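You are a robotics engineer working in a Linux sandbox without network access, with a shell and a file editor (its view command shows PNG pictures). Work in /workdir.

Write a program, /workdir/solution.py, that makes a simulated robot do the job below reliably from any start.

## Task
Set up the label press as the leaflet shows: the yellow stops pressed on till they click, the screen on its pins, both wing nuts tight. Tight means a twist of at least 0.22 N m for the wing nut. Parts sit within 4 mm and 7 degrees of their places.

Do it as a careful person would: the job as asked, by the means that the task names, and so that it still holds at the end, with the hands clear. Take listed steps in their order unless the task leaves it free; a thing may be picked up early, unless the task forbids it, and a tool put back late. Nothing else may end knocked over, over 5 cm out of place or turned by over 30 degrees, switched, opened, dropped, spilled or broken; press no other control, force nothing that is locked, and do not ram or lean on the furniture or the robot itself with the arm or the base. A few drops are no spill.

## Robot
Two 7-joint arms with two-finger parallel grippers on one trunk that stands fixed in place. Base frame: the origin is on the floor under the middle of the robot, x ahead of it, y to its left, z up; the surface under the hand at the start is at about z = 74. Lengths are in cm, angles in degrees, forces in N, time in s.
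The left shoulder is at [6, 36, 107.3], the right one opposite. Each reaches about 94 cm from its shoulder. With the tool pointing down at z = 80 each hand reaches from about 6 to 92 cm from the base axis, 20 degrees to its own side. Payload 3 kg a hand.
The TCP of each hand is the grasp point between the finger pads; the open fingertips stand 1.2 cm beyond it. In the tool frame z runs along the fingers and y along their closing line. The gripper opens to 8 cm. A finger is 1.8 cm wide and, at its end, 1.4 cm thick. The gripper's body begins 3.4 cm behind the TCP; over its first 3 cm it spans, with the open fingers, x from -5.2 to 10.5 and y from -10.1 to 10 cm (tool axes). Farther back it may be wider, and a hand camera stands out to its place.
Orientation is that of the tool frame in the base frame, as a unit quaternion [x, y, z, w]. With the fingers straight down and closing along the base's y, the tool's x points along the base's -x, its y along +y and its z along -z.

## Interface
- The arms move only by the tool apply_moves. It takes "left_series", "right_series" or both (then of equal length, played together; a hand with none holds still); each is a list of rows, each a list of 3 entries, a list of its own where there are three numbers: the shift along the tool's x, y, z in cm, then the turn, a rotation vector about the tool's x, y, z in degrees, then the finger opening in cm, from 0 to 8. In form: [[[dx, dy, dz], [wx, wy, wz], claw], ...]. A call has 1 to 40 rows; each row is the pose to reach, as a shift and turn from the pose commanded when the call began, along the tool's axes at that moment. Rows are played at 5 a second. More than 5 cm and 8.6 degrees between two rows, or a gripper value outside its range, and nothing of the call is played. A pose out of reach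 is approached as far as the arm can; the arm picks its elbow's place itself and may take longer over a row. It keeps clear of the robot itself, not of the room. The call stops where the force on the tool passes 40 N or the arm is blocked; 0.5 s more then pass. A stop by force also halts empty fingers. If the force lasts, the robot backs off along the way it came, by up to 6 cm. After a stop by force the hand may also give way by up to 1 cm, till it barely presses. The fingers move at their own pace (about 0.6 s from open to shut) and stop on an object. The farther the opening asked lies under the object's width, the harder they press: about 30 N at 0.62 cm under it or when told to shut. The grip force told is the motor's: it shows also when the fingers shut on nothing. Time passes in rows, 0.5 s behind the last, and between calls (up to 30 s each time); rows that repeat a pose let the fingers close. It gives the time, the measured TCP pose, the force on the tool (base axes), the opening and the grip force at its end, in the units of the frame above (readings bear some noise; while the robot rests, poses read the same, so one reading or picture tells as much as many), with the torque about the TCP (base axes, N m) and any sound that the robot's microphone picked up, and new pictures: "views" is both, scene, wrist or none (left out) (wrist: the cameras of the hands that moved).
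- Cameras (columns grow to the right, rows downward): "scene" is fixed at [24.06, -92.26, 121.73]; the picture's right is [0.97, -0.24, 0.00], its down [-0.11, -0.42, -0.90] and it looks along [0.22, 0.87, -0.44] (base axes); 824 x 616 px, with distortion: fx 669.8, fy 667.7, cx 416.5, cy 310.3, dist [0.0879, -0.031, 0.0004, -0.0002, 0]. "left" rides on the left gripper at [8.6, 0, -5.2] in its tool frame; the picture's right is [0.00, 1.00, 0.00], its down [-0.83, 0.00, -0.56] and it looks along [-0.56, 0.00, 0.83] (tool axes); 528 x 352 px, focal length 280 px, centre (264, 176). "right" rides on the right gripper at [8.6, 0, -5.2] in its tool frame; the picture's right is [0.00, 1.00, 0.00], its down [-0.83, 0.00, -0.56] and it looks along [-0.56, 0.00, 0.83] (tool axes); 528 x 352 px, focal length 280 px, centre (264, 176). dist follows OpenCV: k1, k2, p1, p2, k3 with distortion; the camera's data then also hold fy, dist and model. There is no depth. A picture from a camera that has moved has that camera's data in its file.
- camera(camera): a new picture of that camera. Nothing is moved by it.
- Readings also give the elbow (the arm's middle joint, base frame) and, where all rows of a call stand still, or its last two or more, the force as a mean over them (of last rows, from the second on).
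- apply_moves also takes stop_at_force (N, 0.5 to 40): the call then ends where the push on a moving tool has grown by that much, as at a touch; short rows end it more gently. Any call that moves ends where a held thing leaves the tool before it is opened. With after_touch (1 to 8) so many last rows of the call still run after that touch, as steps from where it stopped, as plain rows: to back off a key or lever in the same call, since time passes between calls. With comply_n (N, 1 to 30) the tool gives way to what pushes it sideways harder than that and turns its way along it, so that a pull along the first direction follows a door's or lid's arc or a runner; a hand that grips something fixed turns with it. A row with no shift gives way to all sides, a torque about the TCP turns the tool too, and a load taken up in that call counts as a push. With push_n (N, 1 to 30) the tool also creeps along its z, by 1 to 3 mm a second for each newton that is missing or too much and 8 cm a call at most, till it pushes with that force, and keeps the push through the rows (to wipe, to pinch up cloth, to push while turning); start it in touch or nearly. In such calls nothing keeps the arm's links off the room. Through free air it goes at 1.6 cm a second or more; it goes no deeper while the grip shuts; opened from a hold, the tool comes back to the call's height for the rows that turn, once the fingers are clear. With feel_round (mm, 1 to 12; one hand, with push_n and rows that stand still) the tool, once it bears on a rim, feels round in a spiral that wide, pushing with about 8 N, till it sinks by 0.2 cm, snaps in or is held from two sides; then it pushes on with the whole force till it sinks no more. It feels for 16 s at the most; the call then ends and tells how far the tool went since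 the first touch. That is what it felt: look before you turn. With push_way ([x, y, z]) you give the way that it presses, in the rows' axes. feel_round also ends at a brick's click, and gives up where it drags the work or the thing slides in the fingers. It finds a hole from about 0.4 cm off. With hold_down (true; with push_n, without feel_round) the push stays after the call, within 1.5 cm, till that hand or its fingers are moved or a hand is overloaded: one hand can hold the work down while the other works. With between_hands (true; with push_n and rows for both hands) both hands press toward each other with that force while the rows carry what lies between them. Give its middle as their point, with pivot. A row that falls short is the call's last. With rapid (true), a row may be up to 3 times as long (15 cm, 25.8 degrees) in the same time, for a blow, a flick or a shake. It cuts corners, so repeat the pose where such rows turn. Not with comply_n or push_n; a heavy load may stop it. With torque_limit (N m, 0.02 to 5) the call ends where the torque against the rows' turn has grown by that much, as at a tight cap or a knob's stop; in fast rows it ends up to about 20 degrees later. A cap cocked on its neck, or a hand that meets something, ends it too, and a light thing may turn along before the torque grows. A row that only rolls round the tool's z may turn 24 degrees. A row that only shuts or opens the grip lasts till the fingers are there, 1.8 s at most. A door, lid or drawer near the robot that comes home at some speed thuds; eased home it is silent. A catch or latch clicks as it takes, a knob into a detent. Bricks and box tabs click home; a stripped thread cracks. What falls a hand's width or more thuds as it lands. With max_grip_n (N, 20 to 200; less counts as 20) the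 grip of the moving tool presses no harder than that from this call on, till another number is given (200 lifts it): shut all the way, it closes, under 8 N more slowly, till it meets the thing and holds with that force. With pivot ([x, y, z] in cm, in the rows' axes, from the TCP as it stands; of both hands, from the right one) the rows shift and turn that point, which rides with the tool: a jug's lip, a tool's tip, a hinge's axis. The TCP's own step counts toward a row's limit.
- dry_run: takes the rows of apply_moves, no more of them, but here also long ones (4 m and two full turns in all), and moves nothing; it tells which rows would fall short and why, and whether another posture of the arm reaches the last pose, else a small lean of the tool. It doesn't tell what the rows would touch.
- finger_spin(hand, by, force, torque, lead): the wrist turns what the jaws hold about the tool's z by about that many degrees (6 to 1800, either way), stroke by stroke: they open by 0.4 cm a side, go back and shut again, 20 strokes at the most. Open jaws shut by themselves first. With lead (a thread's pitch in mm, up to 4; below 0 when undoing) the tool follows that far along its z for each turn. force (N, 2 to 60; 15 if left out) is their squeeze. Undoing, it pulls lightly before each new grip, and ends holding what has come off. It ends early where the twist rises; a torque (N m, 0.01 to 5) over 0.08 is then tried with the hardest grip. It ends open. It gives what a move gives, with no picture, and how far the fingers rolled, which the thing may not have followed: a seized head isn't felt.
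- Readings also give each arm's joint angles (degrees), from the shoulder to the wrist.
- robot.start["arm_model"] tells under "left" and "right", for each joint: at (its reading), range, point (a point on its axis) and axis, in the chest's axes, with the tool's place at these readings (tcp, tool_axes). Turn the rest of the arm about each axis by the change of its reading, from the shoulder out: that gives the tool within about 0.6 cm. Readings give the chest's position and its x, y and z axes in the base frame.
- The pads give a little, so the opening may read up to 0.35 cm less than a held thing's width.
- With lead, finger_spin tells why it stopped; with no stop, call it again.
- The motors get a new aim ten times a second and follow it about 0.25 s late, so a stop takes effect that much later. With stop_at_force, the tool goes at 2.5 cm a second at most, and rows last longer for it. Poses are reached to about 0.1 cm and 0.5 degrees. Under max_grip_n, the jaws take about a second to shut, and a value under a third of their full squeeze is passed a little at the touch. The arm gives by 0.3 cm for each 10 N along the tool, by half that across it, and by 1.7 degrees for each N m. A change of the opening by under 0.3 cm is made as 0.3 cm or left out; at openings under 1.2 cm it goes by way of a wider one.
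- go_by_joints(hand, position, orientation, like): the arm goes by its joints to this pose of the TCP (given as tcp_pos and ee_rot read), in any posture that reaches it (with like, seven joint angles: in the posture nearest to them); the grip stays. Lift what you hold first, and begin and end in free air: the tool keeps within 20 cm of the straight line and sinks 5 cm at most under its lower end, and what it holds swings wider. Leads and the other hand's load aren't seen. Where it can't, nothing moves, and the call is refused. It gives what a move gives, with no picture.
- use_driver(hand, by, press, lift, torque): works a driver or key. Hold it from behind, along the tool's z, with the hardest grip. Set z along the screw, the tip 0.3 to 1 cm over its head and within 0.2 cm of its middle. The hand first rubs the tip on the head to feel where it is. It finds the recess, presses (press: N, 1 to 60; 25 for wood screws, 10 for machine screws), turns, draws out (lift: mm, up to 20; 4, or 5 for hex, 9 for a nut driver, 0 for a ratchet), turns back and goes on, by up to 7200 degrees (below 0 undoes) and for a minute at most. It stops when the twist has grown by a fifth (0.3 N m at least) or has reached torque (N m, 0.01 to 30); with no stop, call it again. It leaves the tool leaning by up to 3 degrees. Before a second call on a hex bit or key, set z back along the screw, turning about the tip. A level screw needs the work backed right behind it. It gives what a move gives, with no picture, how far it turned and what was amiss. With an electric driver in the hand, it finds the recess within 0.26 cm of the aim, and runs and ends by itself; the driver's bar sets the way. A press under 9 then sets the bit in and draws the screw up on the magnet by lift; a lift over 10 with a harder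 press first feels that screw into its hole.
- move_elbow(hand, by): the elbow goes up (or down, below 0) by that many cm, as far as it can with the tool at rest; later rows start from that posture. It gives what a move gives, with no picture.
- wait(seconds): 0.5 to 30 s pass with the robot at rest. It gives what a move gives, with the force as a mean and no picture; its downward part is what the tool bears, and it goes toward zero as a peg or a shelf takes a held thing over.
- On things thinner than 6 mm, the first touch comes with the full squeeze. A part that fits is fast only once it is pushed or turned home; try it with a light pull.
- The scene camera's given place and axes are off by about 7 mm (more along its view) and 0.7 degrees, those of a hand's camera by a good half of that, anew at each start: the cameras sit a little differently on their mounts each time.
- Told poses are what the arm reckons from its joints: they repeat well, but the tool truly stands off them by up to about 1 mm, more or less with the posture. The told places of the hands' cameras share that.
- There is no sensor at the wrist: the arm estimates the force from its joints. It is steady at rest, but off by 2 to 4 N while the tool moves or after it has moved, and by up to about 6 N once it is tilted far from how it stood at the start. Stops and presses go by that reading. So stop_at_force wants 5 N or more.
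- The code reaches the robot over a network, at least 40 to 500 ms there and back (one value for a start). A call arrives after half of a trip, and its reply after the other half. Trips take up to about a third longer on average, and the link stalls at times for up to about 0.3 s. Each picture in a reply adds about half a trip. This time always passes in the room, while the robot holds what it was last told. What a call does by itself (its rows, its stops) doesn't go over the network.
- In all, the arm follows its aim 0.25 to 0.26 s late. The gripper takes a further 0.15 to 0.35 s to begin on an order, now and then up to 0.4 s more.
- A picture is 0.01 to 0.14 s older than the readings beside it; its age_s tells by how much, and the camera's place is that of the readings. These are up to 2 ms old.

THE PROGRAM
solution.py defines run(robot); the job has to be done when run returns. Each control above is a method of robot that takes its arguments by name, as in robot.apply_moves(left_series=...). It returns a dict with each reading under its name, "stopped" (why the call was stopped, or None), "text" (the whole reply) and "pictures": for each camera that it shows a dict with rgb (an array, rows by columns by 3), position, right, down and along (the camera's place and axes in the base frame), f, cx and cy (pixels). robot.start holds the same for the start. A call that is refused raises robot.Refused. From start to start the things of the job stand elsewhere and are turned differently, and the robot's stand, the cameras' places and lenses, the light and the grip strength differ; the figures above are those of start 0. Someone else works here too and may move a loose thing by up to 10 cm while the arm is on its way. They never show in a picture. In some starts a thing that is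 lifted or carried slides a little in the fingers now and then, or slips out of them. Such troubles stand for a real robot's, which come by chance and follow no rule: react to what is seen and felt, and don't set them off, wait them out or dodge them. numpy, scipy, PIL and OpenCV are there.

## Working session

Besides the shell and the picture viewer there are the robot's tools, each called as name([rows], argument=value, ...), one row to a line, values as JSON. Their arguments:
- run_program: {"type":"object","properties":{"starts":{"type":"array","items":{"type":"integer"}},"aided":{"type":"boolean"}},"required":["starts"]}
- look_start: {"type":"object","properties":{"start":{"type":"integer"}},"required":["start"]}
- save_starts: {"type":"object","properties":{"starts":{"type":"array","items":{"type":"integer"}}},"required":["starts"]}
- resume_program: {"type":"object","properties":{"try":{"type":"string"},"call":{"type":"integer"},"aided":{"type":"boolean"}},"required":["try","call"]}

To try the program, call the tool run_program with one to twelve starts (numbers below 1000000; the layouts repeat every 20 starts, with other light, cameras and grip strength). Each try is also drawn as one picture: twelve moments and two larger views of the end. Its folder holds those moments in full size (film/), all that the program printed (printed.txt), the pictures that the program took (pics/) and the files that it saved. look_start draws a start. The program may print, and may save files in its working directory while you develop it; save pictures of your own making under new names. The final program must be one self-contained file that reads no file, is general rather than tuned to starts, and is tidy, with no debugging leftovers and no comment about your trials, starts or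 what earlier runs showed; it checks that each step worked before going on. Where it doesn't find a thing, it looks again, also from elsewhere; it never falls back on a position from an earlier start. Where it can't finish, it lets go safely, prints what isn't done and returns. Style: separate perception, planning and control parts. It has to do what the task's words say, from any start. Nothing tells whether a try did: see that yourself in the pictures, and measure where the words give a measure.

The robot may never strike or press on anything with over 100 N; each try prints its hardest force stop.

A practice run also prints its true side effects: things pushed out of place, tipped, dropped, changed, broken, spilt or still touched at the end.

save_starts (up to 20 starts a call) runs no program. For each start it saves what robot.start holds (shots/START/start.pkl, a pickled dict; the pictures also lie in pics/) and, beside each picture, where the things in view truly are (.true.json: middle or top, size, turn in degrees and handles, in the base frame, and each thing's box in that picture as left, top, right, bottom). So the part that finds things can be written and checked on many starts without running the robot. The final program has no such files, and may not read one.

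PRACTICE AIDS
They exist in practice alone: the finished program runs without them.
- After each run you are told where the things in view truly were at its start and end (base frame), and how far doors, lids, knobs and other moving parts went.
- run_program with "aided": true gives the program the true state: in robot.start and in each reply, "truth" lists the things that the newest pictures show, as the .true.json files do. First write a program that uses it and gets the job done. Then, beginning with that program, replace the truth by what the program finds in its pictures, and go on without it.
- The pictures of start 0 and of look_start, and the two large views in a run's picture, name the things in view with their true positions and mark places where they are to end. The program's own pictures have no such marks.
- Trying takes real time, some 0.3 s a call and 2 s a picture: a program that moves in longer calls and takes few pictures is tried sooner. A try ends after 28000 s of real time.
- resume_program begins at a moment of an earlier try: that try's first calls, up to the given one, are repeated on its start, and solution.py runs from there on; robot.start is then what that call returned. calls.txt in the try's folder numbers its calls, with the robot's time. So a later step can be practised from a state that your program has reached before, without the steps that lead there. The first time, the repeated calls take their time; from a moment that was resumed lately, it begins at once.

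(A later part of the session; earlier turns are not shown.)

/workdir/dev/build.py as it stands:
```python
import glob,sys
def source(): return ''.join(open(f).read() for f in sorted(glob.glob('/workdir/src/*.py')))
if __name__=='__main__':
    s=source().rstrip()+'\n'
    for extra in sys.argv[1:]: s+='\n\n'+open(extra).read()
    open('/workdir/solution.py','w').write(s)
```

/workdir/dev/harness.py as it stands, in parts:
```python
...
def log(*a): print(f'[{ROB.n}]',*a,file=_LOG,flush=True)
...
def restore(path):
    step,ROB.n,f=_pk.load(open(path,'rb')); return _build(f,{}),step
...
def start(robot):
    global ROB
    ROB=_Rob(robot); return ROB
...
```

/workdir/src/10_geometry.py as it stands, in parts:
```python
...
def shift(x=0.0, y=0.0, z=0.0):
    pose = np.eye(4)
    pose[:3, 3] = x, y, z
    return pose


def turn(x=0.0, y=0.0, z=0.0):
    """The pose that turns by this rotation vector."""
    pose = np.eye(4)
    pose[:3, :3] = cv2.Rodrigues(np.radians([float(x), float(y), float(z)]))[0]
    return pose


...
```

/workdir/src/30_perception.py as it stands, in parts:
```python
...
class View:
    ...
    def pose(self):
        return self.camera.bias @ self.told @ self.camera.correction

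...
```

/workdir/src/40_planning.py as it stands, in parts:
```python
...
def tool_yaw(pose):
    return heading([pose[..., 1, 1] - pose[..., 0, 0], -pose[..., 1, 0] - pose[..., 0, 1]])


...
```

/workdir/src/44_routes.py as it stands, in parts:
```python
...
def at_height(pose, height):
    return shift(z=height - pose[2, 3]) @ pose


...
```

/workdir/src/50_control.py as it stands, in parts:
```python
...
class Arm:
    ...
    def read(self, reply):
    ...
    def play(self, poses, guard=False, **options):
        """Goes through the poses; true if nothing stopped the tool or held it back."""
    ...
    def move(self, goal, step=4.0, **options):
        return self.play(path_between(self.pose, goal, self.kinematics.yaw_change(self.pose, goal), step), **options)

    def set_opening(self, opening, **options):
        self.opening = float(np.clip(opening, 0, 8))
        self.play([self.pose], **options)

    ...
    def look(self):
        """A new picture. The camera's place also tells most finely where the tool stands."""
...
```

resume_program(try="017_start1", call=319, aided=true)

```text
start 1: the program ran to its end; ended at 639 s after 10 calls; force stops 0; side effects: none; picture: runs/018_start1/film.png
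truly, at the start (base frame, cm): white platen middle [71.8, 43.0, 75.0], turned -44.0 degrees; rubber screen rest middle [43.3, -3.4, 75.1], turned -133.0 degrees; rubber screen rest middle [53.3, -24.1, 75.1], turned -176.0 degrees; printing screen middle [70.0, 24.0, 75.0], turned -1.0 degrees; clamp bar middle [67.9, -26.2, 75.5], turned -86.0 degrees; thick washer middle [67.1, -37.5, 75.3], turned -86.0 degrees; counterweight middle [53.5, 17.7, 74.6], turned -113.0 degrees; thick washer middle [67.5, -42.9, 75.3], turned -86.0 degrees; counterweight middle [57.7, 44.4, 74.6], turned -177.0 degrees; squeegee middle [69.2, -55.5, 77.0], turned 178.0 degrees; ink pot middle [54.3, 25.6, 76.8], turned -98.0 degrees; yellow lay stop middle [45.2, -33.5, 74.7], turned -156.0 degrees; yellow lay stop middle [44.3, -17.1, 74.7], turned 33.0 degrees; yellow lay stop middle [42.8, -26.8, 74.7], turned -58.0 degrees; wing nut middle [77.2, -22.9, 74.7], turned 178.0 degrees; wing nut middle [44.8, -46.7, 74.7], turned 53.0 degrees
truly, at the end (base frame, cm): white platen middle [57.0, -3.1, 76.5], turned -90.0 degrees; rubber screen rest middle [49.0, 2.0, 76.6], turned -134.0 degrees; rubber screen rest middle [49.0, -8.0, 76.6], turned -178.0 degrees; printing screen middle [57.0, -3.0, 78.8], turned -90.0 degrees; clamp bar middle [67.1, -3.0, 80.1], turned 90.0 degrees; thick washer middle [67.0, 2.0, 80.5], turned 1.0 degrees; counterweight middle [53.5, 17.7, 74.6], turned -113.0 degrees; thick washer middle [67.0, -8.0, 80.5], turned 1.0 degrees; counterweight middle [57.7, 44.4, 74.6], turned -177.0 degrees; squeegee middle [69.2, -55.5, 77.0], turned 178.0 degrees; ink pot middle [54.3, 25.6, 76.8], turned -98.0 degrees; wing nut middle [77.2, -22.9, 74.7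], turned 178.0 degrees; wing nut middle [67.0, 2.0, 82.2], turned 152.0 degrees; hinged press rail middle [68.6, -3.0, 78.5], turned to -0.0 degrees (shut 0.0, open 35.0); label press leaflet middle [92.9, 2.5, 87.3], turned -97.0 degrees; ribbed rest middle [68.1, -31.8, 74.6], turned -86.0 degrees
truly, parts that move: hinged press rail turns from 0 (shut) to 35 (open) degrees: -0 at the start, -0 to -0 on the way, -0 at the end
t: 635.9
left_tcp_pos: [40.14, 57.93, 103.32]
left_ee_rot: [0.0, 1.0, 0.003, 0.001]
left_ft_force: [-0.4, -0.6, -0.1]
left_mean force: [-0.39, -0.39, 0.02]
left_ft_torque: [0.07, -0.01, 0.06]
left_finger_gap: 3.57
left_gripper_force: 0.0
left_joint angles: [-7.5, -24.3, -24.5, 147.6, -12.2, 55.2, -23.1]
left_elbow: [-0.6, 38.6, 139.2]
right_tcp_pos: [66.96, 1.89, 82.85]
right_ee_rot: [0.859, 0.512, -0.003, -0.001]
right_ft_force: [0.2, -3.3, 3.3]
right_mean force: [-0.15, -2.42, 4.22]
right_ft_torque: [0.1, 0.2, 0.06]
right_finger_gap: 3.86
right_gripper_force: 29.4
right_joint angles: [78.7, 86.4, -81.3, 79.0, 84.7, 82.6, 118.8]
right_elbow: [20.2, -6.6, 108.1]
chest position: [-0.02, -0.01, 107.31]
chest axes: [[1.0, 0.0, 0.0001], [0.0, 1.0, 0.0001], [-0.0001, -0.0001, 1.0]]
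```

```bash
cd /workdir && cat runs/018_start1/dev.txt; grep -n "TRUE\|nut" runs/017_start1/printed.txt | head; ls runs/018_start1/pics
```

```text
[319] start z 0.443 xy [0.05 0.04] yaw -1.7 F [-3.4 -2.3  7.4] T [-0.01  0.09  0.07] gap 3.86 j7 15.8 None None
[320] turn z 0.473 xy [0.06 0.06] yaw -25.8 F [-2.5 -1.7  5.2] T [-0.04  0.1   0.06] gap 3.86 j7 38.5 None None
[321] turn z 0.463 xy [0.07 0.07] yaw -49.7 F [0.1 0.3 4.2] T [0.14 0.06 0.02] gap 3.86 j7 61.1 None None
[322] turn z 0.453 xy [0.09 0.09] yaw -73.7 F [ 0.4 -0.2  5.6] T [ 0.11  0.04 -0.01] gap 3.86 j7 84.1 None None
[323] turn z 0.413 xy [0.12 0.11] yaw -97.9 F [-0.4 -0.3  7.2] T [0.   0.08 0.09] gap 3.86 j7 107.4 None None
[325] play right FELL SHORT at [66.9  1.9 82.8] yaw -118 pitch -0 goal [66.9  1.9 82.5] yaw -122 pitch -0 4 joints [ 79.  86. -81.  79.  85.  83. 119.] [  32.   47.    0.   84.    0.   49. -210.]
[325] turn z 0.323 xy [ 0.06 -0.06] yaw -118.4 F [ 0.2 -3.3  3.3] T [0.1  0.2  0.06] gap 3.86 j7 118.8 None None
[326] open z 0.323 xy [ 0.06 -0.06] yaw -118.4 F [ 0.  -0.8  0.4] T [0.03 0.09 0.05] gap 4.96 j7 118.7 None None
371_right.json
371_right.png
373_right.json
373_right.png
```

```bash
cd /workdir && cat > dev/x_nut.py <<'EOF'
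def run(robot):
    robot=start(robot)
    place,_=restore('/workdir/runs/017_start1/state_319.pkl')
    load,tool=place.load; arm=load.arm
    def rep(tag):
        t=[t for t in ROB.truth if 'nut' in t['name'] and abs(t['centre'][0]-67)<2]
        log(tag,'z',round(arm.measured[2,3]-tool[2,3],3),'xy',arm.measured[:2,3]-tool[:2,3],'yaw',round(tool_yaw(arm.measured),1),'F',arm.force,'T',arm.torque,'gap',arm.gap,'j7',arm.joints[6],arm.reply.get('stopped'),arm.reply.get('heard'),t and (t[0]['centre'],t[0]['yaw']))
    def spin(by,step,**k):
        p0=arm.pose.copy(); n=int(np.ceil(abs(by)/step))
        ok=arm.play([p0@turn(z=a) for a in np.linspace(0,by,n+1)[1:]],**k)
        if 'push_n' in k: arm.pose[2,3]=arm.measured[2,3]
        return ok
    rep('start')
    spin(60,12,push_n=6); rep('first')
    for k in range(10):
        arm.set_opening(5.2); 
        spin(-180,23); arm.look(); rep('back')
        arm.set_opening(0); rep('shut')
        ok=spin(180,12,push_n=4,torque_limit=0.25); rep('turn')
        if not ok: break
    print(arm.reply['text'][:600])
    arm.set_opening(5.2); rep('open')
    arm.move(shift(z=3)@arm.pose); arm.look(); rep('end')
EOF
python3 dev/build.py dev/harness.py dev/x_nut.py
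```

```text
(no output)
```

resume_program(try="017_start1", call=319, aided=true)

```text
start 1: the program ran to its end; ended at 698 s after 40 calls; force stops 2, the hardest at 53 N; side effects: none; picture: runs/019_start1/film.png
truly, at the start (base frame, cm): white platen middle [71.8, 43.0, 75.0], turned -44.0 degrees; rubber screen rest middle [43.3, -3.4, 75.1], turned -133.0 degrees; rubber screen rest middle [53.3, -24.1, 75.1], turned -176.0 degrees; printing screen middle [70.0, 24.0, 75.0], turned -1.0 degrees; clamp bar middle [67.9, -26.2, 75.5], turned -86.0 degrees; thick washer middle [67.1, -37.5, 75.3], turned -86.0 degrees; counterweight middle [53.5, 17.7, 74.6], turned -113.0 degrees; thick washer middle [67.5, -42.9, 75.3], turned -86.0 degrees; counterweight middle [57.7, 44.4, 74.6], turned -177.0 degrees; squeegee middle [69.2, -55.5, 77.0], turned 178.0 degrees; ink pot middle [54.3, 25.6, 76.8], turned -98.0 degrees; yellow lay stop middle [45.2, -33.5, 74.7], turned -156.0 degrees; yellow lay stop middle [44.3, -17.1, 74.7], turned 33.0 degrees; yellow lay stop middle [42.8, -26.8, 74.7], turned -58.0 degrees; wing nut middle [77.2, -22.9, 74.7], turned 178.0 degrees; wing nut middle [44.8, -46.7, 74.7], turned 53.0 degrees
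truly, at the end (base frame, cm): white platen middle [57.0, -3.1, 76.5], turned -90.0 degrees; rubber screen rest middle [49.0, 2.0, 76.6], turned -134.0 degrees; rubber screen rest middle [49.0, -8.0, 76.6], turned -178.0 degrees; printing screen middle [57.0, -2.9, 78.8], turned -90.0 degrees; clamp bar middle [67.1, -3.1, 80.1], turned 90.0 degrees; thick washer middle [67.0, 2.0, 80.5], turned -176.0 degrees; counterweight middle [53.5, 17.7, 74.6], turned -113.0 degrees; thick washer middle [67.0, -7.9, 80.5], turned 1.0 degrees; counterweight middle [57.7, 44.4, 74.6], turned -177.0 degrees; squeegee middle [69.2, -55.5, 77.0], turned 178.0 degrees; ink pot middle [54.3, 25.6, 76.8], turned -98.0 degrees; wing nut middle [77.2, -22.9, 74.7], turned 178.0 degrees; wing nut middle [67.0, 2.0, 81.9], turned -118.0 degrees; hinged press rail middle [68.6, -3.0, 78.5], turned to -0.0 degrees (shut 0.0, open 35.0); label press leaflet middle [92.9, 2.5, 87.3], turned -97.0 degrees; ribbed rest middle [68.1, -31.8, 74.6], turned -86.0 degrees
truly, parts that move: hinged press rail turns from 0 (shut) to 35 (open) degrees: -0 at the start, -0 to 2.1 on the way, -0 at the end
t: 695.1
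left_tcp_pos: [40.14, 57.99, 103.31]
left_ee_rot: [0.0, 1.0, 0.003, 0.0]
left_ft_force: [-0.5, -1.1, 0.2]
left_ft_torque: [0.07, -0.05, 0.08]
left_finger_gap: 3.57
left_gripper_force: 0.1
left_joint angles: [-7.6, -24.3, -24.5, 147.6, -12.2, 55.2, -23.1]
left_elbow: [-0.51, 38.6, 139.21]
right_tcp_pos: [64.58, 4.81, 81.2]
right_ee_rot: [0.705, 0.709, -0.006, -0.012]
right_ft_force: [-0.4, 2.2, 0.8]
right_ft_torque: [-0.2, -0.05, 0.06]
right_finger_gap: 0.0
right_gripper_force: 21.7
right_joint angles: [70.6, 63.4, -50.2, 81.0, 53.1, 61.7, 98.9]
right_elbow: [22.19, -9.2, 116.7]
right
```

```bash
cd /workdir && cat runs/019_start1/dev.txt
```

```text
[319] start z 0.443 xy [0.05 0.04] yaw -1.7 F [-3.4 -2.3  7.4] T [-0.01  0.09  0.07] gap 3.86 j7 15.8 None None []
[320] first z 0.463 xy [0.08 0.08] yaw -61.8 F [ 1.6 -0.8  4.9] T [0.06 0.24 0.  ] gap 3.86 j7 72.8 None None ([67.0, 2.0, 82.2], -152.0)
[323] back z 0.171 xy [0.06 0.01] yaw 118.8 F [ 0.1  0.6 -0.3] T [-0.03  0.04 -0.01] gap 5.16 j7 -93.6 None None ([67.0, 2.0, 82.2], -151.0)
[324] set_opening 0.0 gap 3.86 grip 29.3
[324] shut z 0.191 xy [ 0.17 -0.07] yaw 118.2 F [ 0.8 -0.8  2.7] T [ 0.17  0.15 -0.04] gap 3.86 j7 -93.0 None None ([67.0, 2.0, 82.2], -151.0)
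[325] turn z 0.141 xy [ 0.17 -0.08] yaw -62.3 F [3.9 1.3 2.4] T [ 0.05  0.1  -0.02] gap 3.86 j7 74.7 None None ([67.0, 2.0, 82.1], 28.0)
[328] back z -0.042 xy [ 0.07 -0.03] yaw 118.2 F [-0.5 -0.3 -1.1] T [-0.07  0.01  0.  ] gap 5.16 j7 -90.2 None None ([67.0, 2.0, 82.1], 28.0)
[329] set_opening 0.0 gap 3.86 grip 29.3
[329] shut z -0.042 xy [0.1  0.02] yaw 118.0 F [ 2.2  1.8 -0.6] T [-0.03  0.06 -0.07] gap 3.86 j7 -89.9 None None ([67.0, 2.0, 82.1], 28.0)
[330] turn z -0.092 xy [ 0.19 -0.11] yaw -62.0 F [ 1.3 -1.4  2.8] T [-0.02  0.17 -0.07] gap 3.86 j7 76.2 None None ([67.0, 2.0, 82.1], -152.0)
[333] back z -0.28 xy [0.07 0.01] yaw 118.4 F [ 0.6 -1.5 -0.7] T [ 0.01  0.25 -0.03] gap 5.16 j7 -87.4 None None ([67.0, 2.0, 82.1], -152.0)
[334] set_opening 0.0 gap 3.86 grip 29.9
[334] shut z -0.27 xy [0.12 0.02] yaw 117.9 F [ 2.5  1.9 -0.3] T [-0.07  0.12 -0.03] gap 3.86 j7 -87.0 None None ([67.0, 2.0, 82.1], -151.0)
[335] turn z -0.32 xy [ 0.19 -0.06] yaw -61.8 F [ 0.3 -1.8  2.4] T [0.07 0.29 0.04] gap 3.86 j7 78.0 None None ([67.0, 2.0, 82.0], 29.0)
[338] back z -0.502 xy [ 0.09 -0.  ] yaw 118.4 F [-0.6 -1.7  0.9] T [ 0.21 -0.12  0.02] gap 5.16 j7 -85.4 None None ([67.0, 2.0, 82.0], 29.0)
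[339] set_opening 0.0 gap 3.86 grip 29.8
[339] shut z -0.492 xy [ 0.16 -0.04] yaw 118.2 F [ 2.6 -1.7  0.1] T [ 0.11  0.07 -0.07] gap 3.86 j7 -85.2 None None ([67.0, 2.0, 82.0], 29.0)
[340] turn z -0.542 xy [ 0.16 -0.04] yaw -62.1 F [ 1.6 -2.5  4.5] T [-0.05  0.32  0.05] gap 3.86 j7 79.7 None None ([67.0, 2.0, 82.0], -152.0)
[343] back z -0.859 xy [ 0.11 -0.07] yaw 118.6 F [ 1.3  0.1 -0.4] T [-0.04  0.13  0.06] gap 5.16 j7 -83.5 None None ([67.0, 2.0, 82.0], -152.0)
[344] set_opening 0.0 gap 3.89 grip 30.1
[344] shut z -0.769 xy [ 0.14 -0.03] yaw 118.2 F [ 2.6  2.1 -0.2] T [-0.04  0.16 -0.03] gap 3.89 j7 -83.1 None None ([67.0, 2.0, 82.0], -152.0)
[345] turn z -0.819 xy [ 0.18 -0.09] yaw -61.8 F [ 0.4 -3.1  4.6] T [-0.08  0.23  0.01] gap 3.89 j7 80.9 None None ([67.0, 2.0, 81.9], 28.0)
[347]   ! apply_moves stopped in row 8 (right hand): the force on the tool passed its limit at 40 N (the readings are from after the stop); the commande 
[347] play right FELL SHORT at [67.1  1.9 81.6] yaw 66 pitch 0 goal [67.   1.9 81.6] yaw 118 pitch -0 8 joints [ 33.  49.  -1.  84.   1.  48. -35.] [ 32.  49.   0.  84.  -0.  48. -35.]
[348] back z -0.883 xy [0.17 0.02] yaw 66.4 F [ 0.5 -2.1  1.5] T [0.15 0.23 0.  ] gap 5.19 j7 -35.0 stopped in row 8 (right hand): the force on the tool passed its limit at 40 N (the readings are from after the stop); the commanded pose is now the measured one None ([67.0, 2.0, 81.9], 28.0)
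[349] set_opening 0.0 gap 2.03 grip 30.4
[349] shut z -0.843 xy [0.19 0.06] yaw 66.2 F [ 0.2 -1.1 -0.1] T [ 0.09  0.14 -0.02] gap 2.03 j7 -34.8 None None ([67.0, 2.0, 81.9], 28.0)
[350] turn z -0.843 xy [ 0.15 -0.09] yaw -114.0 F [ 0.1 -6.4  2.2] T [0.1  0.3  0.05] gap 2.03 j7 120.0 None None ([67.0, 2.0, 81.9], -79.0)
[352]   ! apply_moves stopped in row 5 (right hand): the force on the tool passed its limit at 53 N (the readings are from after the stop); the commande 
[352] play right FELL SHORT at [65.2  3.  81.1] yaw -27 pitch 2 goal [67.   2.  81.6] yaw 66 pitch 0 8 joints [ 67.  61. -46.  82.  48.  60.  37.] [33. 48.  0. 85.  1. 49. 60.]
[353] back z -1.351 xy [-1.74  1.02] yaw -27.3 F [-1.9 -0.2 -0.8] T [ 0.09  0.18 -0.19] gap 5.25 j7 36.7 stopped in row 5 (right hand): the force on the tool passed its limit at 53 N (the readings are from after the stop); the commanded pose is now the measured one None ([67.0, 2.0, 81.9], -79.0)
[355] play right FELL SHORT at [64.   4.3 81.3] yaw -26 pitch 2 goal [65.1  3.  81.1] yaw -27 pitch 2 1 joints [ 68.  60. -46.  82.  48.  60.  37.] [34. 48.  0. 86.  2. 49. 60.]
[355] set_opening 0.0 gap 0.0 grip 21.8
[355] shut z -1.131 xy [-2.84  2.32] yaw -26.5 F [-21.6  16.6   1.7] T [ 0.24  0.36 -0.01] gap 0.0 j7 36.9 None None ([67.1, 2.0, 82.0], -79.0)
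[356]   ! apply_moves stopped in row 7 (right hand): the torque grew by the amount asked; the commanded pose is now the measured one 
[356] play right FELL SHORT at [64.5  4.8 81.2] yaw -90 pitch 0 goal [64.   4.3 81.3] yaw 154 pitch -2 15 joints [ 71.  63. -50.  81.  53.  62.  99.] [ 34.  48.   0.  84.   1.  48. 123.]
[356] turn z -1.271 xy [-2.33  2.82] yaw -89.7 F [-0.4  2.2  0.8] T [-0.2  -0.05  0.06] gap 0.0 j7 98.9 stopped in row 7 (right hand): the torque grew by the amount asked; the commanded pose is now the measured one None ([67.0, 2.0, 81.9], -70.0)
[357] open z -1.341 xy [-2.32  2.76] yaw -89.6 F [-0.5  2.  -0.4] T [-0.04  0.13  0.07] gap 5.19 j7 98.6 None None ([67.0, 2.0, 81.9], -117.0)
[359] end z 1.609 xy [-2.27  2.72] yaw -89.8 F [ 0.9 -1.1 -0.6] T [0.04 0.23 0.05] gap 5.22 j7 98.7 None None ([67.0, 2.0, 81.9], -118.0)
```

```bash
cd /workdir && cat > dev/x_nut.py <<'EOF'
def run(robot):
    robot=start(robot)
    place,_=restore('/workdir/runs/017_start1/state_319.pkl')
    load,tool=place.load; arm=load.arm
    def rep(tag):
        t=[t for t in ROB.truth if 'nut' in t['name'] and abs(t['centre'][0]-67)<2]
        log(tag,'z',round(arm.measured[2,3]-tool[2,3],3),'xy',arm.measured[:2,3]-tool[:2,3],'yaw',round(tool_yaw(arm.measured),1),'F',arm.force,'T',arm.torque,'gap',arm.gap,t and (t[0]['centre'][2],t[0]['yaw']))
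    def spin(by,step,lead=0,**k):
        p0=arm.pose.copy(); n=int(np.ceil(abs(by)/step))
        return arm.play([p0@turn(z=a)@shift(z=lead*a/360) for a in np.linspace(0,by,n+1)[1:]],**k)
    rep('start'); log('cmd',arm.pose[:3,3]-tool[:3,3])
    arm.pose=arm.pose.copy()
    arm.move(shift(z=0.3)@tool); rep('unload')
    spin(60,12,0.1); rep('first')
    for k in range(14):
        arm.set_opening(5.2); 
        spin(-180,23)
        arm.set_opening(0); rep('shut')
        ok=spin(180,12,0.1,torque_limit=0.15); rep('turn')
        if not ok: break
    arm.look(); rep('stopped')
    if tool_yaw(arm.pose)<30:
        arm.set_opening(5.2); spin(-180,23); arm.set_opening(0); rep('shut')
    for k in range(16):
        spin(5,2.5); rep('tighten')
        if abs(arm.torque[2])>1.5: break
    arm.set_opening(5.2); rep('open')
    arm.move(shift(z=3)@arm.pose); arm.look(); rep('end')
EOF
python3 dev/build.py dev/harness.py dev/x_nut.py
```

```text
(no output)
```

resume_program(try="017_start1", call=319, aided=true)

```text
start 1: the program ran to its end; ended at 665 s after 30 calls; force stops 0; side effects: none; picture: runs/020_start1/film.png
truly, at the start (base frame, cm): white platen middle [71.8, 43.0, 75.0], turned -44.0 degrees; rubber screen rest middle [43.3, -3.4, 75.1], turned -133.0 degrees; rubber screen rest middle [53.3, -24.1, 75.1], turned -176.0 degrees; printing screen middle [70.0, 24.0, 75.0], turned -1.0 degrees; clamp bar middle [67.9, -26.2, 75.5], turned -86.0 degrees; thick washer middle [67.1, -37.5, 75.3], turned -86.0 degrees; counterweight middle [53.5, 17.7, 74.6], turned -113.0 degrees; thick washer middle [67.5, -42.9, 75.3], turned -86.0 degrees; counterweight middle [57.7, 44.4, 74.6], turned -177.0 degrees; squeegee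 middle [69.2, -55.5, 77.0], turned 178.0 degrees; ink pot middle [54.3, 25.6, 76.8], turned -98.0 degrees; yellow lay stop middle [45.2, -33.5, 74.7], turned -156.0 degrees; yellow lay stop middle [44.3, -17.1, 74.7], turned 33.0 degrees; yellow lay stop middle [42.8, -26.8, 74.7], turned -58.0 degrees; wing nut middle [77.2, -22.9, 74.7], turned 178.0 degrees; wing nut middle [44.8, -46.7, 74.7], turned 53.0 degrees
truly, at the end (base frame, cm): white platen middle [57.0, -3.1, 76.5], turned -90.0 degrees; rubber screen rest middle [49.0, 2.0, 76.6], turned -134.0 degrees; rubber screen rest middle [49.0, -8.0, 76.6], turned -178.0 degrees; printing screen middle [57.0, -3.0, 78.8], turned -90.0 degrees; clamp bar middle [67.1, -3.0, 80.1], turned 90.0 degrees; thick washer middle [67.0, 2.0, 80.5], turned 1.0 degrees; counterweight middle [53.5, 17.7, 74.6], turned -113.0 degrees; thick washer middle [67.0, -8.0, 80.5], turned 1.0 degrees; counterweight middle [57.7, 44.4, 74.6], turned -177.0 degrees; squeegee middle [69.2, -55.5, 77.0], turned 178.0 degrees; ink pot middle [54.3, 25.6, 76.8], turned -98.0 degrees; wing nut middle [77.2, -22.9, 74.7], turned 178.0 degrees; wing nut middle [67.0, 2.0, 82.1], turned -89.0 degrees; hinged press rail middle [68.6, -3.0, 78.5], turned to -0.0 degrees (shut 0.0, open 35.0); label press leaflet middle [92.9, 2.5, 87.3], turned -97.0 degrees; ribbed rest middle [68.1, -31.8, 74.6], turned -86.0 degrees
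truly, parts that move: hinged press rail turns from 0 (shut) to 35 (open) degrees: -0 at the start, -0 to -0 on the way, -0 at the end
```

```bash
cd /workdir && grep -v "set_opening\|shut" runs/020_start1/dev.txt | cut -c1-170
```

```text
[319] start z 0.443 xy [0.05 0.04] yaw -1.7 F [-3.4 -2.3  7.4] T [-0.01  0.09  0.07] gap 3.86 []
[319] cmd [0. 0. 0.]
[320] unload z 0.483 xy [0.05 0.04] yaw -1.7 F [-0.7 -0.9  1.3] T [0.03 0.01 0.08] gap 3.86 (82.2, -91.0)
[321] first z 0.473 xy [0.08 0.08] yaw -62.3 F [2.1 1.3 2.9] T [-0.03  0.04  0.02] gap 3.86 (82.2, -152.0)
[325] turn z 0.283 xy [0.12 0.01] yaw -62.1 F [ 4.  -0.3  0.1] T [ 0.07  0.22 -0.06] gap 3.86 (82.1, 28.0)
[329]   ! apply_moves stopped in row 4 (right hand): the torque grew by the amount asked; the commanded pose is now the measured one 
[329] play right FELL SHORT at [67.   2.1 82.8] yaw 81 pitch 0 goal [66.9  1.9 82.6] yaw -62 pitch -0 15 joints [ 48.  50. -21.  84.  20.  50. -60.] [ 32.  47.  -0.  84. 
[329] turn z 0.293 xy [0.12 0.11] yaw 81.5 F [ 0.7 -0.3 -0.7] T [-0.02  0.12 -0.02] gap 3.86 (82.1, -9.0)
[330] stopped z 0.321 xy [0.13 0.09] yaw 81.5 F [ 0.7 -0.3 -0.7] T [-0.02  0.12 -0.02] gap 3.86 (82.1, -9.0)
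[331] tighten z 0.321 xy [0.13 0.09] yaw 76.4 F [ 0.2 -0.8 -1.2] T [0.08 0.08 0.03] gap 3.86 (82.1, -14.0)
[332] tighten z 0.321 xy [0.14 0.09] yaw 71.8 F [ 1.5 -0.4 -0.5] T [0.03 0.24 0.05] gap 3.86 (82.1, -19.0)
[333] tighten z 0.311 xy [0.14 0.09] yaw 66.6 F [ 0.4 -0.7  0. ] T [-0.02  0.25 -0.05] gap 3.86 (82.1, -24.0)
[334] tighten z 0.321 xy [0.14 0.06] yaw 61.8 F [ 3.1 -1.8 -0.6] T [-0.03  0.37  0.05] gap 3.86 (82.1, -28.0)
[335] tighten z 0.321 xy [0.14 0.06] yaw 56.8 F [ 0.4 -1.8 -0.6] T [ 0.04  0.16 -0.08] gap 3.86 (82.1, -33.0)
[336] tighten z 0.321 xy [0.15 0.05] yaw 51.4 F [ 0.3 -0.4 -0.6] T [-0.05  0.16 -0.02] gap 3.86 (82.1, -39.0)
[337] tighten z 0.321 xy [0.15 0.05] yaw 46.7 F [-0.7 -1.2  0. ] T [0.04 0.11 0.05] gap 3.86 (82.1, -44.0)
[338] tighten z 0.321 xy [0.15 0.04] yaw 41.5 F [ 0.5 -1.9 -1. ] T [ 0.14  0.22 -0.04] gap 3.86 (82.1, -49.0)
[339] tighten z 0.321 xy [0.16 0.04] yaw 36.5 F [ 0.8 -0.2  0.5] T [-0.09  0.18  0.  ] gap 3.86 (82.1, -54.0)
[340] tighten z 0.311 xy [0.16 0.04] yaw 31.7 F [ 2.  -1.3 -1. ] T [ 0.09  0.29 -0.09] gap 3.86 (82.1, -58.0)
[341] tighten z 0.311 xy [0.16 0.03] yaw 26.6 F [ 0.1 -1.2  0.1] T [ 0.09  0.13 -0.02] gap 3.86 (82.1, -64.0)
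[342] tighten z 0.311 xy [0.16 0.03] yaw 21.6 F [ 3.1 -1.9 -0.4] T [0.03 0.04 0.01] gap 3.86 (82.1, -69.0)
[343] tighten z 0.311 xy [0.16 0.02] yaw 16.6 F [ 3.  -3.  -0.7] T [0.07 0.13 0.07] gap 3.86 (82.1, -74.0)
[344] tighten z 0.311 xy [0.16 0.02] yaw 11.6 F [ 4.5 -1.4  0.6] T [-0.05  0.25  0.03] gap 3.86 (82.1, -79.0)
[345] tighten z 0.311 xy [0.16 0.01] yaw 6.7 F [ 2.2 -1.2  0.2] T [-0.1   0.07 -0.09] gap 3.86 (82.1, -84.0)
[346] tighten z 0.311 xy [0.16 0.01] yaw 1.4 F [ 5.  -2.5 -0.1] T [0.04 0.42 0.05] gap 3.86 (82.1, -89.0)
[347] open z 0.301 xy [0.09 0.09] yaw 1.4 F [ 2.  -1.2  0. ] T [0.13 0.23 0.05] gap 5.16 (82.1, -89.0)
[349] end z 3.35 xy [0.09 0.03] yaw 1.4 F [ 1.4 -0.3 -0.7] T [0.08 0.22 0.07] gap 5.16 (82.1, -89.0)
```

```bash
cd /workdir && sed -i 's/torque_limit=0.15/torque_limit=0.3/; s/for k in range(16)/for k in range(14)/; s/>1.5: break/>2.5: break/' dev/x_nut.py && python3 dev/build.py dev/harness.py dev/x_nut.py
```

```text
(no output)
```

resume_program(try="017_start1", call=319, aided=true)

```text
start 1: the program ran to its end; ended at 751 s after 67 calls; force stops 0; side effects: none; picture: runs/021_start1/film.png
truly, at the start (base frame, cm): white platen middle [71.8, 43.0, 75.0], turned -44.0 degrees; rubber screen rest middle [43.3, -3.4, 75.1], turned -133.0 degrees; rubber screen rest middle [53.3, -24.1, 75.1], turned -176.0 degrees; printing screen middle [70.0, 24.0, 75.0], turned -1.0 degrees; clamp bar middle [67.9, -26.2, 75.5], turned -86.0 degrees; thick washer middle [67.1, -37.5, 75.3], turned -86.0 degrees; counterweight middle [53.5, 17.7, 74.6], turned -113.0 degrees; thick washer middle [67.5, -42.9, 75.3], turned -86.0 degrees; counterweight middle [57.7, 44.4, 74.6], turned -177.0 degrees;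 squeegee middle [69.2, -55.5, 77.0], turned 178.0 degrees; ink pot middle [54.3, 25.6, 76.8], turned -98.0 degrees; yellow lay stop middle [45.2, -33.5, 74.7], turned -156.0 degrees; yellow lay stop middle [44.3, -17.1, 74.7], turned 33.0 degrees; yellow lay stop middle [42.8, -26.8, 74.7], turned -58.0 degrees; wing nut middle [77.2, -22.9, 74.7], turned 178.0 degrees; wing nut middle [44.8, -46.7, 74.7], turned 53.0 degrees
truly, at the end (base frame, cm): white platen middle [57.0, -3.1, 76.5], turned -90.0 degrees; rubber screen rest middle [49.0, 2.0, 76.6], turned -134.0 degrees; rubber screen rest middle [49.0, -8.0, 76.6], turned -178.0 degrees; printing screen middle [57.0, -3.0, 78.8], turned -90.0 degrees; clamp bar middle [67.1, -3.0, 80.1], turned 90.0 degrees; thick washer middle [67.0, 2.0, 80.5], turned 1.0 degrees; counterweight middle [53.5, 17.7, 74.6], turned -113.0 degrees; thick washer middle [67.0, -8.0, 80.5], turned 1.0 degrees; counterweight middle [57.7, 44.4, 74.6], turned -177.0 degrees; squeegee middle [69.2, -55.5, 77.0], turned 178.0 degrees; ink pot middle [54.3, 25.6, 76.8], turned -98.0 degrees; wing nut middle [77.2, -22.9, 74.7], turned 178.0 degrees; wing nut middle [67.0, 2.0, 81.7], turned 64.0 degrees; hinged press rail middle [68.6, -3.0, 78.5], turned to -0.0 degrees (shut 0.0, open 35.0); label press leaflet middle [92.9, 2.5, 87.3], turned -97.0 degrees; ribbed rest middle [68.1, -31.8, 74.6], turned -86.0 degrees
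truly, parts that move: hinged press rail turns from 0 (shut) to 35 (open) degrees: -0 at the start, -0 to -0 on the way, -0 at the end
```

```bash
cd /workdir && grep -v "set_opening\|shut" runs/021_start1/dev.txt | cut -c1-170
```

```text
[319] start z 0.443 xy [0.05 0.04] yaw -1.7 F [-3.4 -2.3  7.4] T [-0.01  0.09  0.07] gap 3.86 []
[319] cmd [0. 0. 0.]
[320] unload z 0.483 xy [0.05 0.04] yaw -1.7 F [-0.7 -0.9  1.3] T [0.03 0.01 0.08] gap 3.86 (82.2, -91.0)
[321] first z 0.473 xy [0.08 0.08] yaw -62.3 F [2.1 1.3 2.9] T [-0.03  0.04  0.02] gap 3.86 (82.2, -152.0)
[325] turn z 0.283 xy [0.12 0.01] yaw -62.1 F [ 4.  -0.3  0.1] T [ 0.07  0.22 -0.06] gap 3.86 (82.1, 28.0)
[329] turn z 0.233 xy [0.12 0.  ] yaw -62.1 F [ 3.9 -1.3  1.6] T [0.04 0.27 0.09] gap 3.86 (82.1, -153.0)
[333] turn z 0.203 xy [0.11 0.03] yaw -62.3 F [ 3.7 -1.7  0.2] T [ 0.16  0.19 -0.01] gap 3.86 (82.0, 27.0)
[337] turn z 0.103 xy [0.15 0.  ] yaw -62.3 F [ 3.6 -1.9 -0.1] T [0.01 0.21 0.01] gap 3.86 (82.0, -153.0)
[341] turn z 0.073 xy [ 0.14 -0.01] yaw -62.1 F [ 3.8 -1.5  1. ] T [0.05 0.26 0.  ] gap 3.86 (81.9, 27.0)
[345] turn z 0.033 xy [ 0.13 -0.01] yaw -62.3 F [ 3.2 -1.1 -0.3] T [ 0.05  0.24 -0.02] gap 3.86 (81.9, -154.0)
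[349] turn z -0.067 xy [0.11 0.02] yaw -62.3 F [ 3.3 -0.8 -1.2] T [-0.06  0.16 -0.05] gap 3.86 (81.8, 26.0)
[353] turn z -0.077 xy [0.12 0.01] yaw -62.3 F [ 2.6 -1.7 -0.1] T [ 0.16  0.15 -0.06] gap 3.86 (81.8, -154.0)
[357] turn z -0.117 xy [0.13 0.  ] yaw -62.1 F [ 2.8 -0.5  0.1] T [-0.03  0.23 -0.03] gap 3.86 (81.7, 26.0)
[361] turn z -0.187 xy [0.07 0.03] yaw -61.8 F [ 2.4 -3.8 -0.2] T [0.13 0.1  0.  ] gap 3.86 (81.7, -154.0)
[365]   ! apply_moves stopped in row 14 (right hand): the torque grew by the amount asked; the commanded pose is now the measured one 
[365] play right FELL SHORT at [66.9  2.  82.2] yaw -42 pitch -0 goal [66.9  1.9 82.2] yaw -62 pitch -0 15 joints [ 63.  57. -41.  82.  42.  56.  53.] [32. 48.  0. 84.  0
[365] turn z -0.217 xy [0.04 0.1 ] yaw -41.7 F [ 1.2 -0.1  0.6] T [ 0.08  0.22 -0.23] gap 3.86 (81.7, 50.0)
[366] stopped z -0.193 xy [0.05 0.11] yaw -41.7 F [ 1.2 -0.1  0.6] T [ 0.08  0.22 -0.23] gap 3.86 (81.7, 50.0)
[370] tighten z -0.213 xy [0.07 0.09] yaw 134.4 F [ 0.7 -1.1 -0.6] T [0.02 0.18 0.3 ] gap 3.86 (81.7, 49.0)
[371] tighten z -0.223 xy [0.07 0.1 ] yaw 129.1 F [-0.1 -0.9  0.6] T [0.11 0.06 0.15] gap 3.83 (81.7, 49.0)
[372] tighten z -0.223 xy [0.09 0.08] yaw 124.1 F [ 1.6 -0.8 -1.1] T [0.1  0.14 0.01] gap 3.8 (81.7, 48.0)
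[373] tighten z -0.223 xy [0.08 0.11] yaw 118.8 F [ 1.6 -0.3 -0.9] T [0.08 0.15 0.  ] gap 3.71 (81.7, 49.0)
[374] tighten z -0.223 xy [0.09 0.08] yaw 113.3 F [ 2.1 -0.5 -0.3] T [ 0.32  0.09 -0.18] gap 3.57 (81.7, 49.0)
[375] tighten z -0.323 xy [0.04 0.25] yaw 108.8 F [1.8 2.  0.3] T [ 0.12  0.02 -0.08] gap 1.33 (81.7, 87.0)
[376] tighten z -0.323 xy [0.06 0.24] yaw 104.1 F [3.3 3.3 0.8] T [ 0.16 -0.09 -0.01] gap 1.33 (81.7, 83.0)
[377] tighten z -0.323 xy [0.08 0.24] yaw 99.1 F [4.6 3.5 0.6] T [0.32 0.18 0.07] gap 1.33 (81.7, 79.0)
[378] tighten z -0.323 xy [0.09 0.23] yaw 94.5 F [ 4.6  4.1 -0.7] T [0.05 0.29 0.23] gap 1.33 (81.7, 74.0)
[379] tighten z -0.323 xy [0.1  0.22] yaw 89.2 F [ 4.5  3.9 -0.8] T [0.13 0.2  0.05] gap 1.33 (81.7, 70.0)
[380] tighten z -0.313 xy [0.12 0.21] yaw 84.3 F [5.6 4.6 0.5] T [0.09 0.03 0.2 ] gap 1.33 (81.7, 66.0)
[381] tighten z -0.323 xy [0.14 0.2 ] yaw 78.9 F [ 5.2  3.9 -1.4] T [0.04 0.04 0.17] gap 1.36 (81.7, 64.0)
[382] tighten z -0.313 xy [0.14 0.11] yaw 74.2 F [4.  3.6 0.2] T [-0.07  0.23  0.17] gap 1.39 (81.7, 64.0)
[383] tighten z -0.303 xy [0.14 0.08] yaw 68.9 F [ 4.3  1.6 -0.2] T [-0.04  0.32  0.06] gap 1.42 (81.7, 64.0)
[384] open z -0.203 xy [0.04 0.09] yaw 68.9 F [ 0.2 -1.  -0.7] T [ 0.12  0.14 -0.05] gap 5.22 (81.7, 64.0)
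[386] end z 2.8 xy [0.01 0.07] yaw 68.9 F [-0.4 -0.7  0.2] T [0.09 0.15 0.01] gap 5.22 (81.7, 64.0)
```

```bash
cd /workdir && cat > dev/x_nut.py <<'EOF'
def run(robot):
    robot=start(robot)
    place,_=restore('/workdir/runs/017_start1/state_319.pkl')
    load,tool=place.load; arm=load.arm
    def rep(tag):
        t=[t for t in ROB.truth if 'nut' in t['name'] and abs(t['centre'][0]-67)<2]
        log(tag,'z',round(arm.measured[2,3]-tool[2,3],2),'xy',arm.measured[:2,3]-tool[:2,3],'yaw',round(tool_yaw(arm.measured),1),'F',arm.force,'T',arm.torque[2],'gap',arm.gap,arm.reply.get('right_gripper_force'),t and (t[0]['centre'][2],t[0]['yaw']),arm.joints[[2,6]].round())
    def spin(by,step,lead=0,**k):
        p0=arm.pose.copy(); n=int(np.ceil(abs(by)/step))
        return arm.play([p0@turn(z=a)@shift(z=lead*a/360) for a in np.linspace(0,by,n+1)[1:]],**k)
    arm.move(shift(z=0.3)@tool); rep('unload')
    spin(30,12,0.1); rep('first')
    arm.set_opening(5.2); arm.move(at_height(arm.pose,tool[2,3]+0.4)); spin(-90,23); arm.set_opening(2.2); spin(95,12); rep('paddle')
    for k in range(14):
        arm.set_opening(5.2); 
        spin(-200,23)
        arm.set_opening(2.2)
        ok=spin(200,12,torque_limit=0.4); rep('turn')
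        if not ok: break
    log(arm.reply['stopped']); arm.read(robot.wait(seconds=1)); rep('wait'); log([t for t in ROB.truth if 'nut' in t['name']][-1])
    if tool_yaw(arm.pose)<30:
        arm.set_opening(5.2); spin(-190,23); arm.set_opening(2.2); rep('shut')
    for k in range(16):
        spin(7,2.5); rep('tighten')
        if abs(arm.torque[2])>2.5: break
    arm.set_opening(5.2); rep('open')
    arm.move(shift(z=3)@arm.pose); arm.read(robot.move_elbow(hand='right',by=30)); rep('end'); log(arm.joints,arm.reply['text'][:200])
EOF
python3 dev/build.py dev/harness.py dev/x_nut.py
```

```text
(no output)
```

resume_program(try="017_start1", call=319, aided=true)

```text
start 1: the program ran to its end; ended at 770 s after 77 calls; force stops 0; side effects: none; picture: runs/022_start1/film.png
truly, at the start (base frame, cm): white platen middle [71.8, 43.0, 75.0], turned -44.0 degrees; rubber screen rest middle [43.3, -3.4, 75.1], turned -133.0 degrees; rubber screen rest middle [53.3, -24.1, 75.1], turned -176.0 degrees; printing screen middle [70.0, 24.0, 75.0], turned -1.0 degrees; clamp bar middle [67.9, -26.2, 75.5], turned -86.0 degrees; thick washer middle [67.1, -37.5, 75.3], turned -86.0 degrees; counterweight middle [53.5, 17.7, 74.6], turned -113.0 degrees; thick washer middle [67.5, -42.9, 75.3], turned -86.0 degrees; counterweight middle [57.7, 44.4, 74.6], turned -177.0 degrees; squeegee middle [69.2, -55.5, 77.0], turned 178.0 degrees; ink pot middle [54.3, 25.6, 76.8], turned -98.0 degrees; yellow lay stop middle [45.2, -33.5, 74.7], turned -156.0 degrees; yellow lay stop middle [44.3, -17.1, 74.7], turned 33.0 degrees; yellow lay stop middle [42.8, -26.8, 74.7], turned -58.0 degrees; wing nut middle [77.2, -22.9, 74.7], turned 178.0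 degrees; wing nut middle [44.8, -46.7, 74.7], turned 53.0 degrees
truly, at the end (base frame, cm): white platen middle [57.0, -3.1, 76.5], turned -90.0 degrees; rubber screen rest middle [49.0, 2.0, 76.6], turned -134.0 degrees; rubber screen rest middle [49.0, -8.0, 76.6], turned -178.0 degrees; printing screen middle [57.0, -3.0, 78.8], turned -90.0 degrees; clamp bar middle [67.1, -3.0, 80.1], turned 90.0 degrees; thick washer middle [66.9, 2.0, 80.5], turned 1.0 degrees; counterweight middle [53.5, 17.7, 74.6], turned -113.0 degrees; thick washer middle [67.0, -8.0, 80.5], turned 1.0 degrees; counterweight middle [57.7, 44.4, 74.6], turned -177.0 degrees; squeegee middle [69.2, -55.5, 77.0], turned 178.0 degrees; ink pot middle [54.3, 25.6, 76.8], turned -98.0 degrees; wing nut middle [77.2, -22.9, 74.7], turned 178.0 degrees; wing nut middle [67.0, 2.0, 81.7], turned -46.0 degrees; hinged press rail middle [68.6, -3.0, 78.5], turned to -0.0 degrees (shut 0.0, open 35.0); label press leaflet middle [92.9, 2.5, 87.3], turned -97.0 degrees; ribbed rest middle [68.1, -31.8, 74.6], turned -86.0 degrees
truly, parts that move: hinged press rail turns from 0 (shut) to 35 (open) degrees: -0 at the start, -0 to -0 on the way, -0 at the end
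```

```bash
cd /workdir && grep -v "set_opening" runs/022_start1/dev.txt | cut -c1-270
```

```text
[320] unload z 0.48 xy [0.05 0.04] yaw -1.7 F [-0.7 -0.9  1.3] T 0.08 gap 3.86 29.7 (82.2, -91.0) [-35.  16.]
[321] first z 0.47 xy [0.06 0.06] yaw -32.2 F [-1.  -1.4  2.1] T 0.14 gap 3.86 29.9 (82.2, -122.0) [-40.  44.]
[326] paddle z 0.46 xy [-0.01  0.03] yaw -37.1 F [-1.8 -0.6 -0.3] T 0.05 gap 2.2 0.6 (82.2, -174.0) [-41.  49.]
[330] turn z 0.42 xy [0.02 0.03] yaw -37.0 F [-1.1  0.7 -1.5] T 0.0 gap 2.23 1.3 (82.1, 6.0) [-41.  48.]
[334] turn z 0.47 xy [0.02 0.04] yaw -37.2 F [ 0.7 -2.4 -0.2] T -0.04 gap 2.2 0.8 (82.1, -174.0) [-42.  48.]
[338] turn z 0.44 xy [-0.02  0.01] yaw -37.1 F [ 0.2 -2.7  0.6] T -0.1 gap 2.23 1.0 (82.0, 6.0) [-42.  48.]
[342] turn z 0.45 xy [0.02 0.02] yaw -37.2 F [ 0.5 -0.4 -1.2] T -0.01 gap 2.23 0.8 (82.0, -174.0) [-41.  48.]
[346] turn z 0.47 xy [0.03 0.02] yaw -37.0 F [ 0.5 -0.2  0.4] T 0.05 gap 2.23 0.8 (81.9, 7.0) [-41.  48.]
[350] turn z 0.41 xy [0.01 0.03] yaw -37.0 F [ 0.9 -1.5 -0.3] T 0.02 gap 2.23 0.9 (81.9, -174.0) [-42.  48.]
[354] turn z 0.43 xy [0.01 0.03] yaw -37.1 F [ 2.1 -0.8  0.1] T 0.02 gap 2.23 0.8 (81.8, 7.0) [-41.  48.]
[358] turn z 0.45 xy [-0.01  0.01] yaw -37.1 F [ 1.3 -0.5  1.6] T -0.02 gap 2.23 1.0 (81.8, -174.0) [-41.  48.]
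[362] turn z 0.42 xy [-0.02  0.03] yaw -37.4 F [ 0.5 -0.4 -0.4] T 0.05 gap 2.23 0.7 (81.7, 6.0) [-42.  48.]
[366] turn z 0.46 xy [0.02 0.04] yaw -37.3 F [-0.2 -1.7  0.1] T 0.02 gap 2.23 0.1 (81.7, -174.0) [-42.  48.]
[370]   ! apply_moves stopped in row 15 (right hand): the torque grew by the amount asked; the commanded pose is now the measured one 
[370] play right FELL SHORT at [66.9  1.9 82.9] yaw -0 pitch -0 goal [66.9  1.9 82.9] yaw -37 pitch -0 17 joints [ 60.  55. -37.  83.  36.  55.  14.] [32. 47. -0. 84. -0. 49. 32.]
[370] turn z 0.45 xy [0.03 0.  ] yaw -0.5 F [-0.3 -2.   1.4] T 0.21 gap 1.91 5.7 (81.7, 39.0) [-37.  14.]
[370] stopped in row 15 (right hand): the torque grew by the amount asked; the commanded pose is now the measured one
[371] wait z 0.45 xy [0.02 0.  ] yaw -0.6 F [-0.4 -1.1  0.5] T 0.02 gap 2.2 0.1 (81.7, 39.0) [-37.  14.]
[371] {'name': 'wing nut', 'centre': [67.0, 2.0, 81.7], 'size': [4.0, 1.5, 2.1], 'yaw': 39.0, 'tilt': 0, 'foot_top_z': [80.6, 82.7]}
[374] shut z 0.42 xy [ 0.06 -0.07] yaw -170.5 F [ 0.2 -1.4  0.5] T -0.05 gap 2.2 0.0 (81.7, 39.0) [  -3. -159.]
[375] tighten z 0.43 xy [ 0.02 -0.05] yaw -177.8 F [ 0.3 -1.5 -0.3] T 0.08 gap 2.2 0.1 (81.7, 39.0) [  -6. -153.]
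[376] tighten z 0.46 xy [ 0.02 -0.04] yaw 175.3 F [-0.2  0.3 -0.6] T -0.06 gap 2.23 1.6 (81.7, 39.0) [  -7. -147.]
[377] tighten z 0.46 xy [ 0.01 -0.03] yaw 169.1 F [-0.9 -0.5  0.8] T 0.44 gap 2.15 10.6 (81.7, 33.0) [  -8. -141.]
[378] tighten z 0.46 xy [ 0.01 -0.02] yaw 162.6 F [-2.5 -0.4  0. ] T 0.6 gap 2.2 12.4 (81.7, 27.0) [  -8. -135.]
[379] tighten z 0.45 xy [0.04 0.03] yaw 155.0 F [-1.8  1.7 -0.4] T 0.56 gap 1.91 21.4 (81.7, 16.0) [ -10. -128.]
[380] tighten z 0.45 xy [0.04 0.03] yaw 149.0 F [ 2.  -0.4 -1.3] T 0.84 gap 1.94 22.9 (81.7, 10.0) [ -10. -123.]
[381] tighten z 0.44 xy [0.02 0.04] yaw 142.1 F [ 3.5 -0.7 -1.7] T 0.93 gap 2.0 23.9 (81.7, 4.0) [ -13. -117.]
[382] tighten z 0.44 xy [0.01 0.04] yaw 135.1 F [-2.8  0.3  1.7] T 1.17 gap 2.06 25.4 (81.7, -2.0) [ -14. -111.]
[383] tighten z 0.44 xy [0.02 0.05] yaw 128.6 F [ 2.7  3.9 -2. ] T 1.14 gap 2.09 26.6 (81.7, -8.0) [ -15. -105.]
[384] tighten z 0.43 xy [0.03 0.05] yaw 121.6 F [-1.6  2.8  2.1] T 1.37 gap 2.12 28.2 (81.7, -14.0) [-16. -98.]
[385] tighten z 0.43 xy [0.03 0.06] yaw 114.9 F [-0.8  1.2  1.3] T 1.31 gap 2.17 29.1 (81.7, -20.0) [-17. -92.]
[386] tighten z 0.43 xy [0.04 0.06] yaw 108.0 F [ 0.7  2.  -0.6] T 1.66 gap 2.23 30.0 (81.7, -26.0) [-18. -86.]
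[387] tighten z 0.43 xy [0.07 0.05] yaw 100.3 F [3.  2.4 0.2] T 1.06 gap 2.38 19.2 (81.7, -32.0) [-21. -79.]
[388] tighten z 0.46 xy [0.02 0.1 ] yaw 93.6 F [-0.6  2.8  1.8] T 1.46 gap 2.75 19.7 (81.7, -34.0) [-22. -73.]
[390] tighten z 0.46 xy [0.05 0.08] yaw 86.9 F [ 5.4  2.4 -1.9] T 1.33 gap 2.87 29.9 (81.7, -40.0) [-23. -67.]
[392] play right FELL SHORT at [66.9  2.  82.9] yaw 80 pitch 0 goal [66.9  1.9 82.9] yaw 78 pitch 0 3 joints [ 50.  50. -24.  84.  23.  51. -60.] [ 32.  47.  -0.  84.  -0.  49. -48.]
[392] tighten z 0.47 xy [0.05 0.09] yaw 80.2 F [ 2.3  2.1 -0.5] T 1.61 gap 2.87 30.2 (81.7, -46.0) [-24. -60.]
[394] play right FELL SHORT at [66.9  1.9 82.9] yaw 77 pitch 0 goal [66.9  2.  82.9] yaw 80 pitch 0 1 joints [ 51.  50. -24.  84.  24.  51. -58.] [ 32.  47.  -0.  85.  -0.  49. -45.]
[394] open z 0.46 xy [ 0.02 -0.02] yaw 77.3 F [ 0.7  1.1 -0.1] T -0.02 gap 5.16 0.0 (81.7, -46.0) [-24. -58.]
[396] end z 3.45 xy [ 0.05 -0.03] yaw 77.3 F [-1.   0.  -0.8] T -0.07 gap 5.16 0.1 (81.7, -46.0) [-17. -54.]
[396] [ 45.6  45.6 -17.4  84.4  15.5  52.4 -53.7] t: 770.1
left_tcp_pos: [40.14, 57.94, 103.32]
left_ee_rot: [0.0, 1.0, 0.003, 0.0]
left_ft_force: [-0.7, -2.2, 0.7]
left_ft_torque: [0.22, 0.01, 0.0]
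left_finger_gap: 3.57
left_gripper_force: 0.0
left_
```

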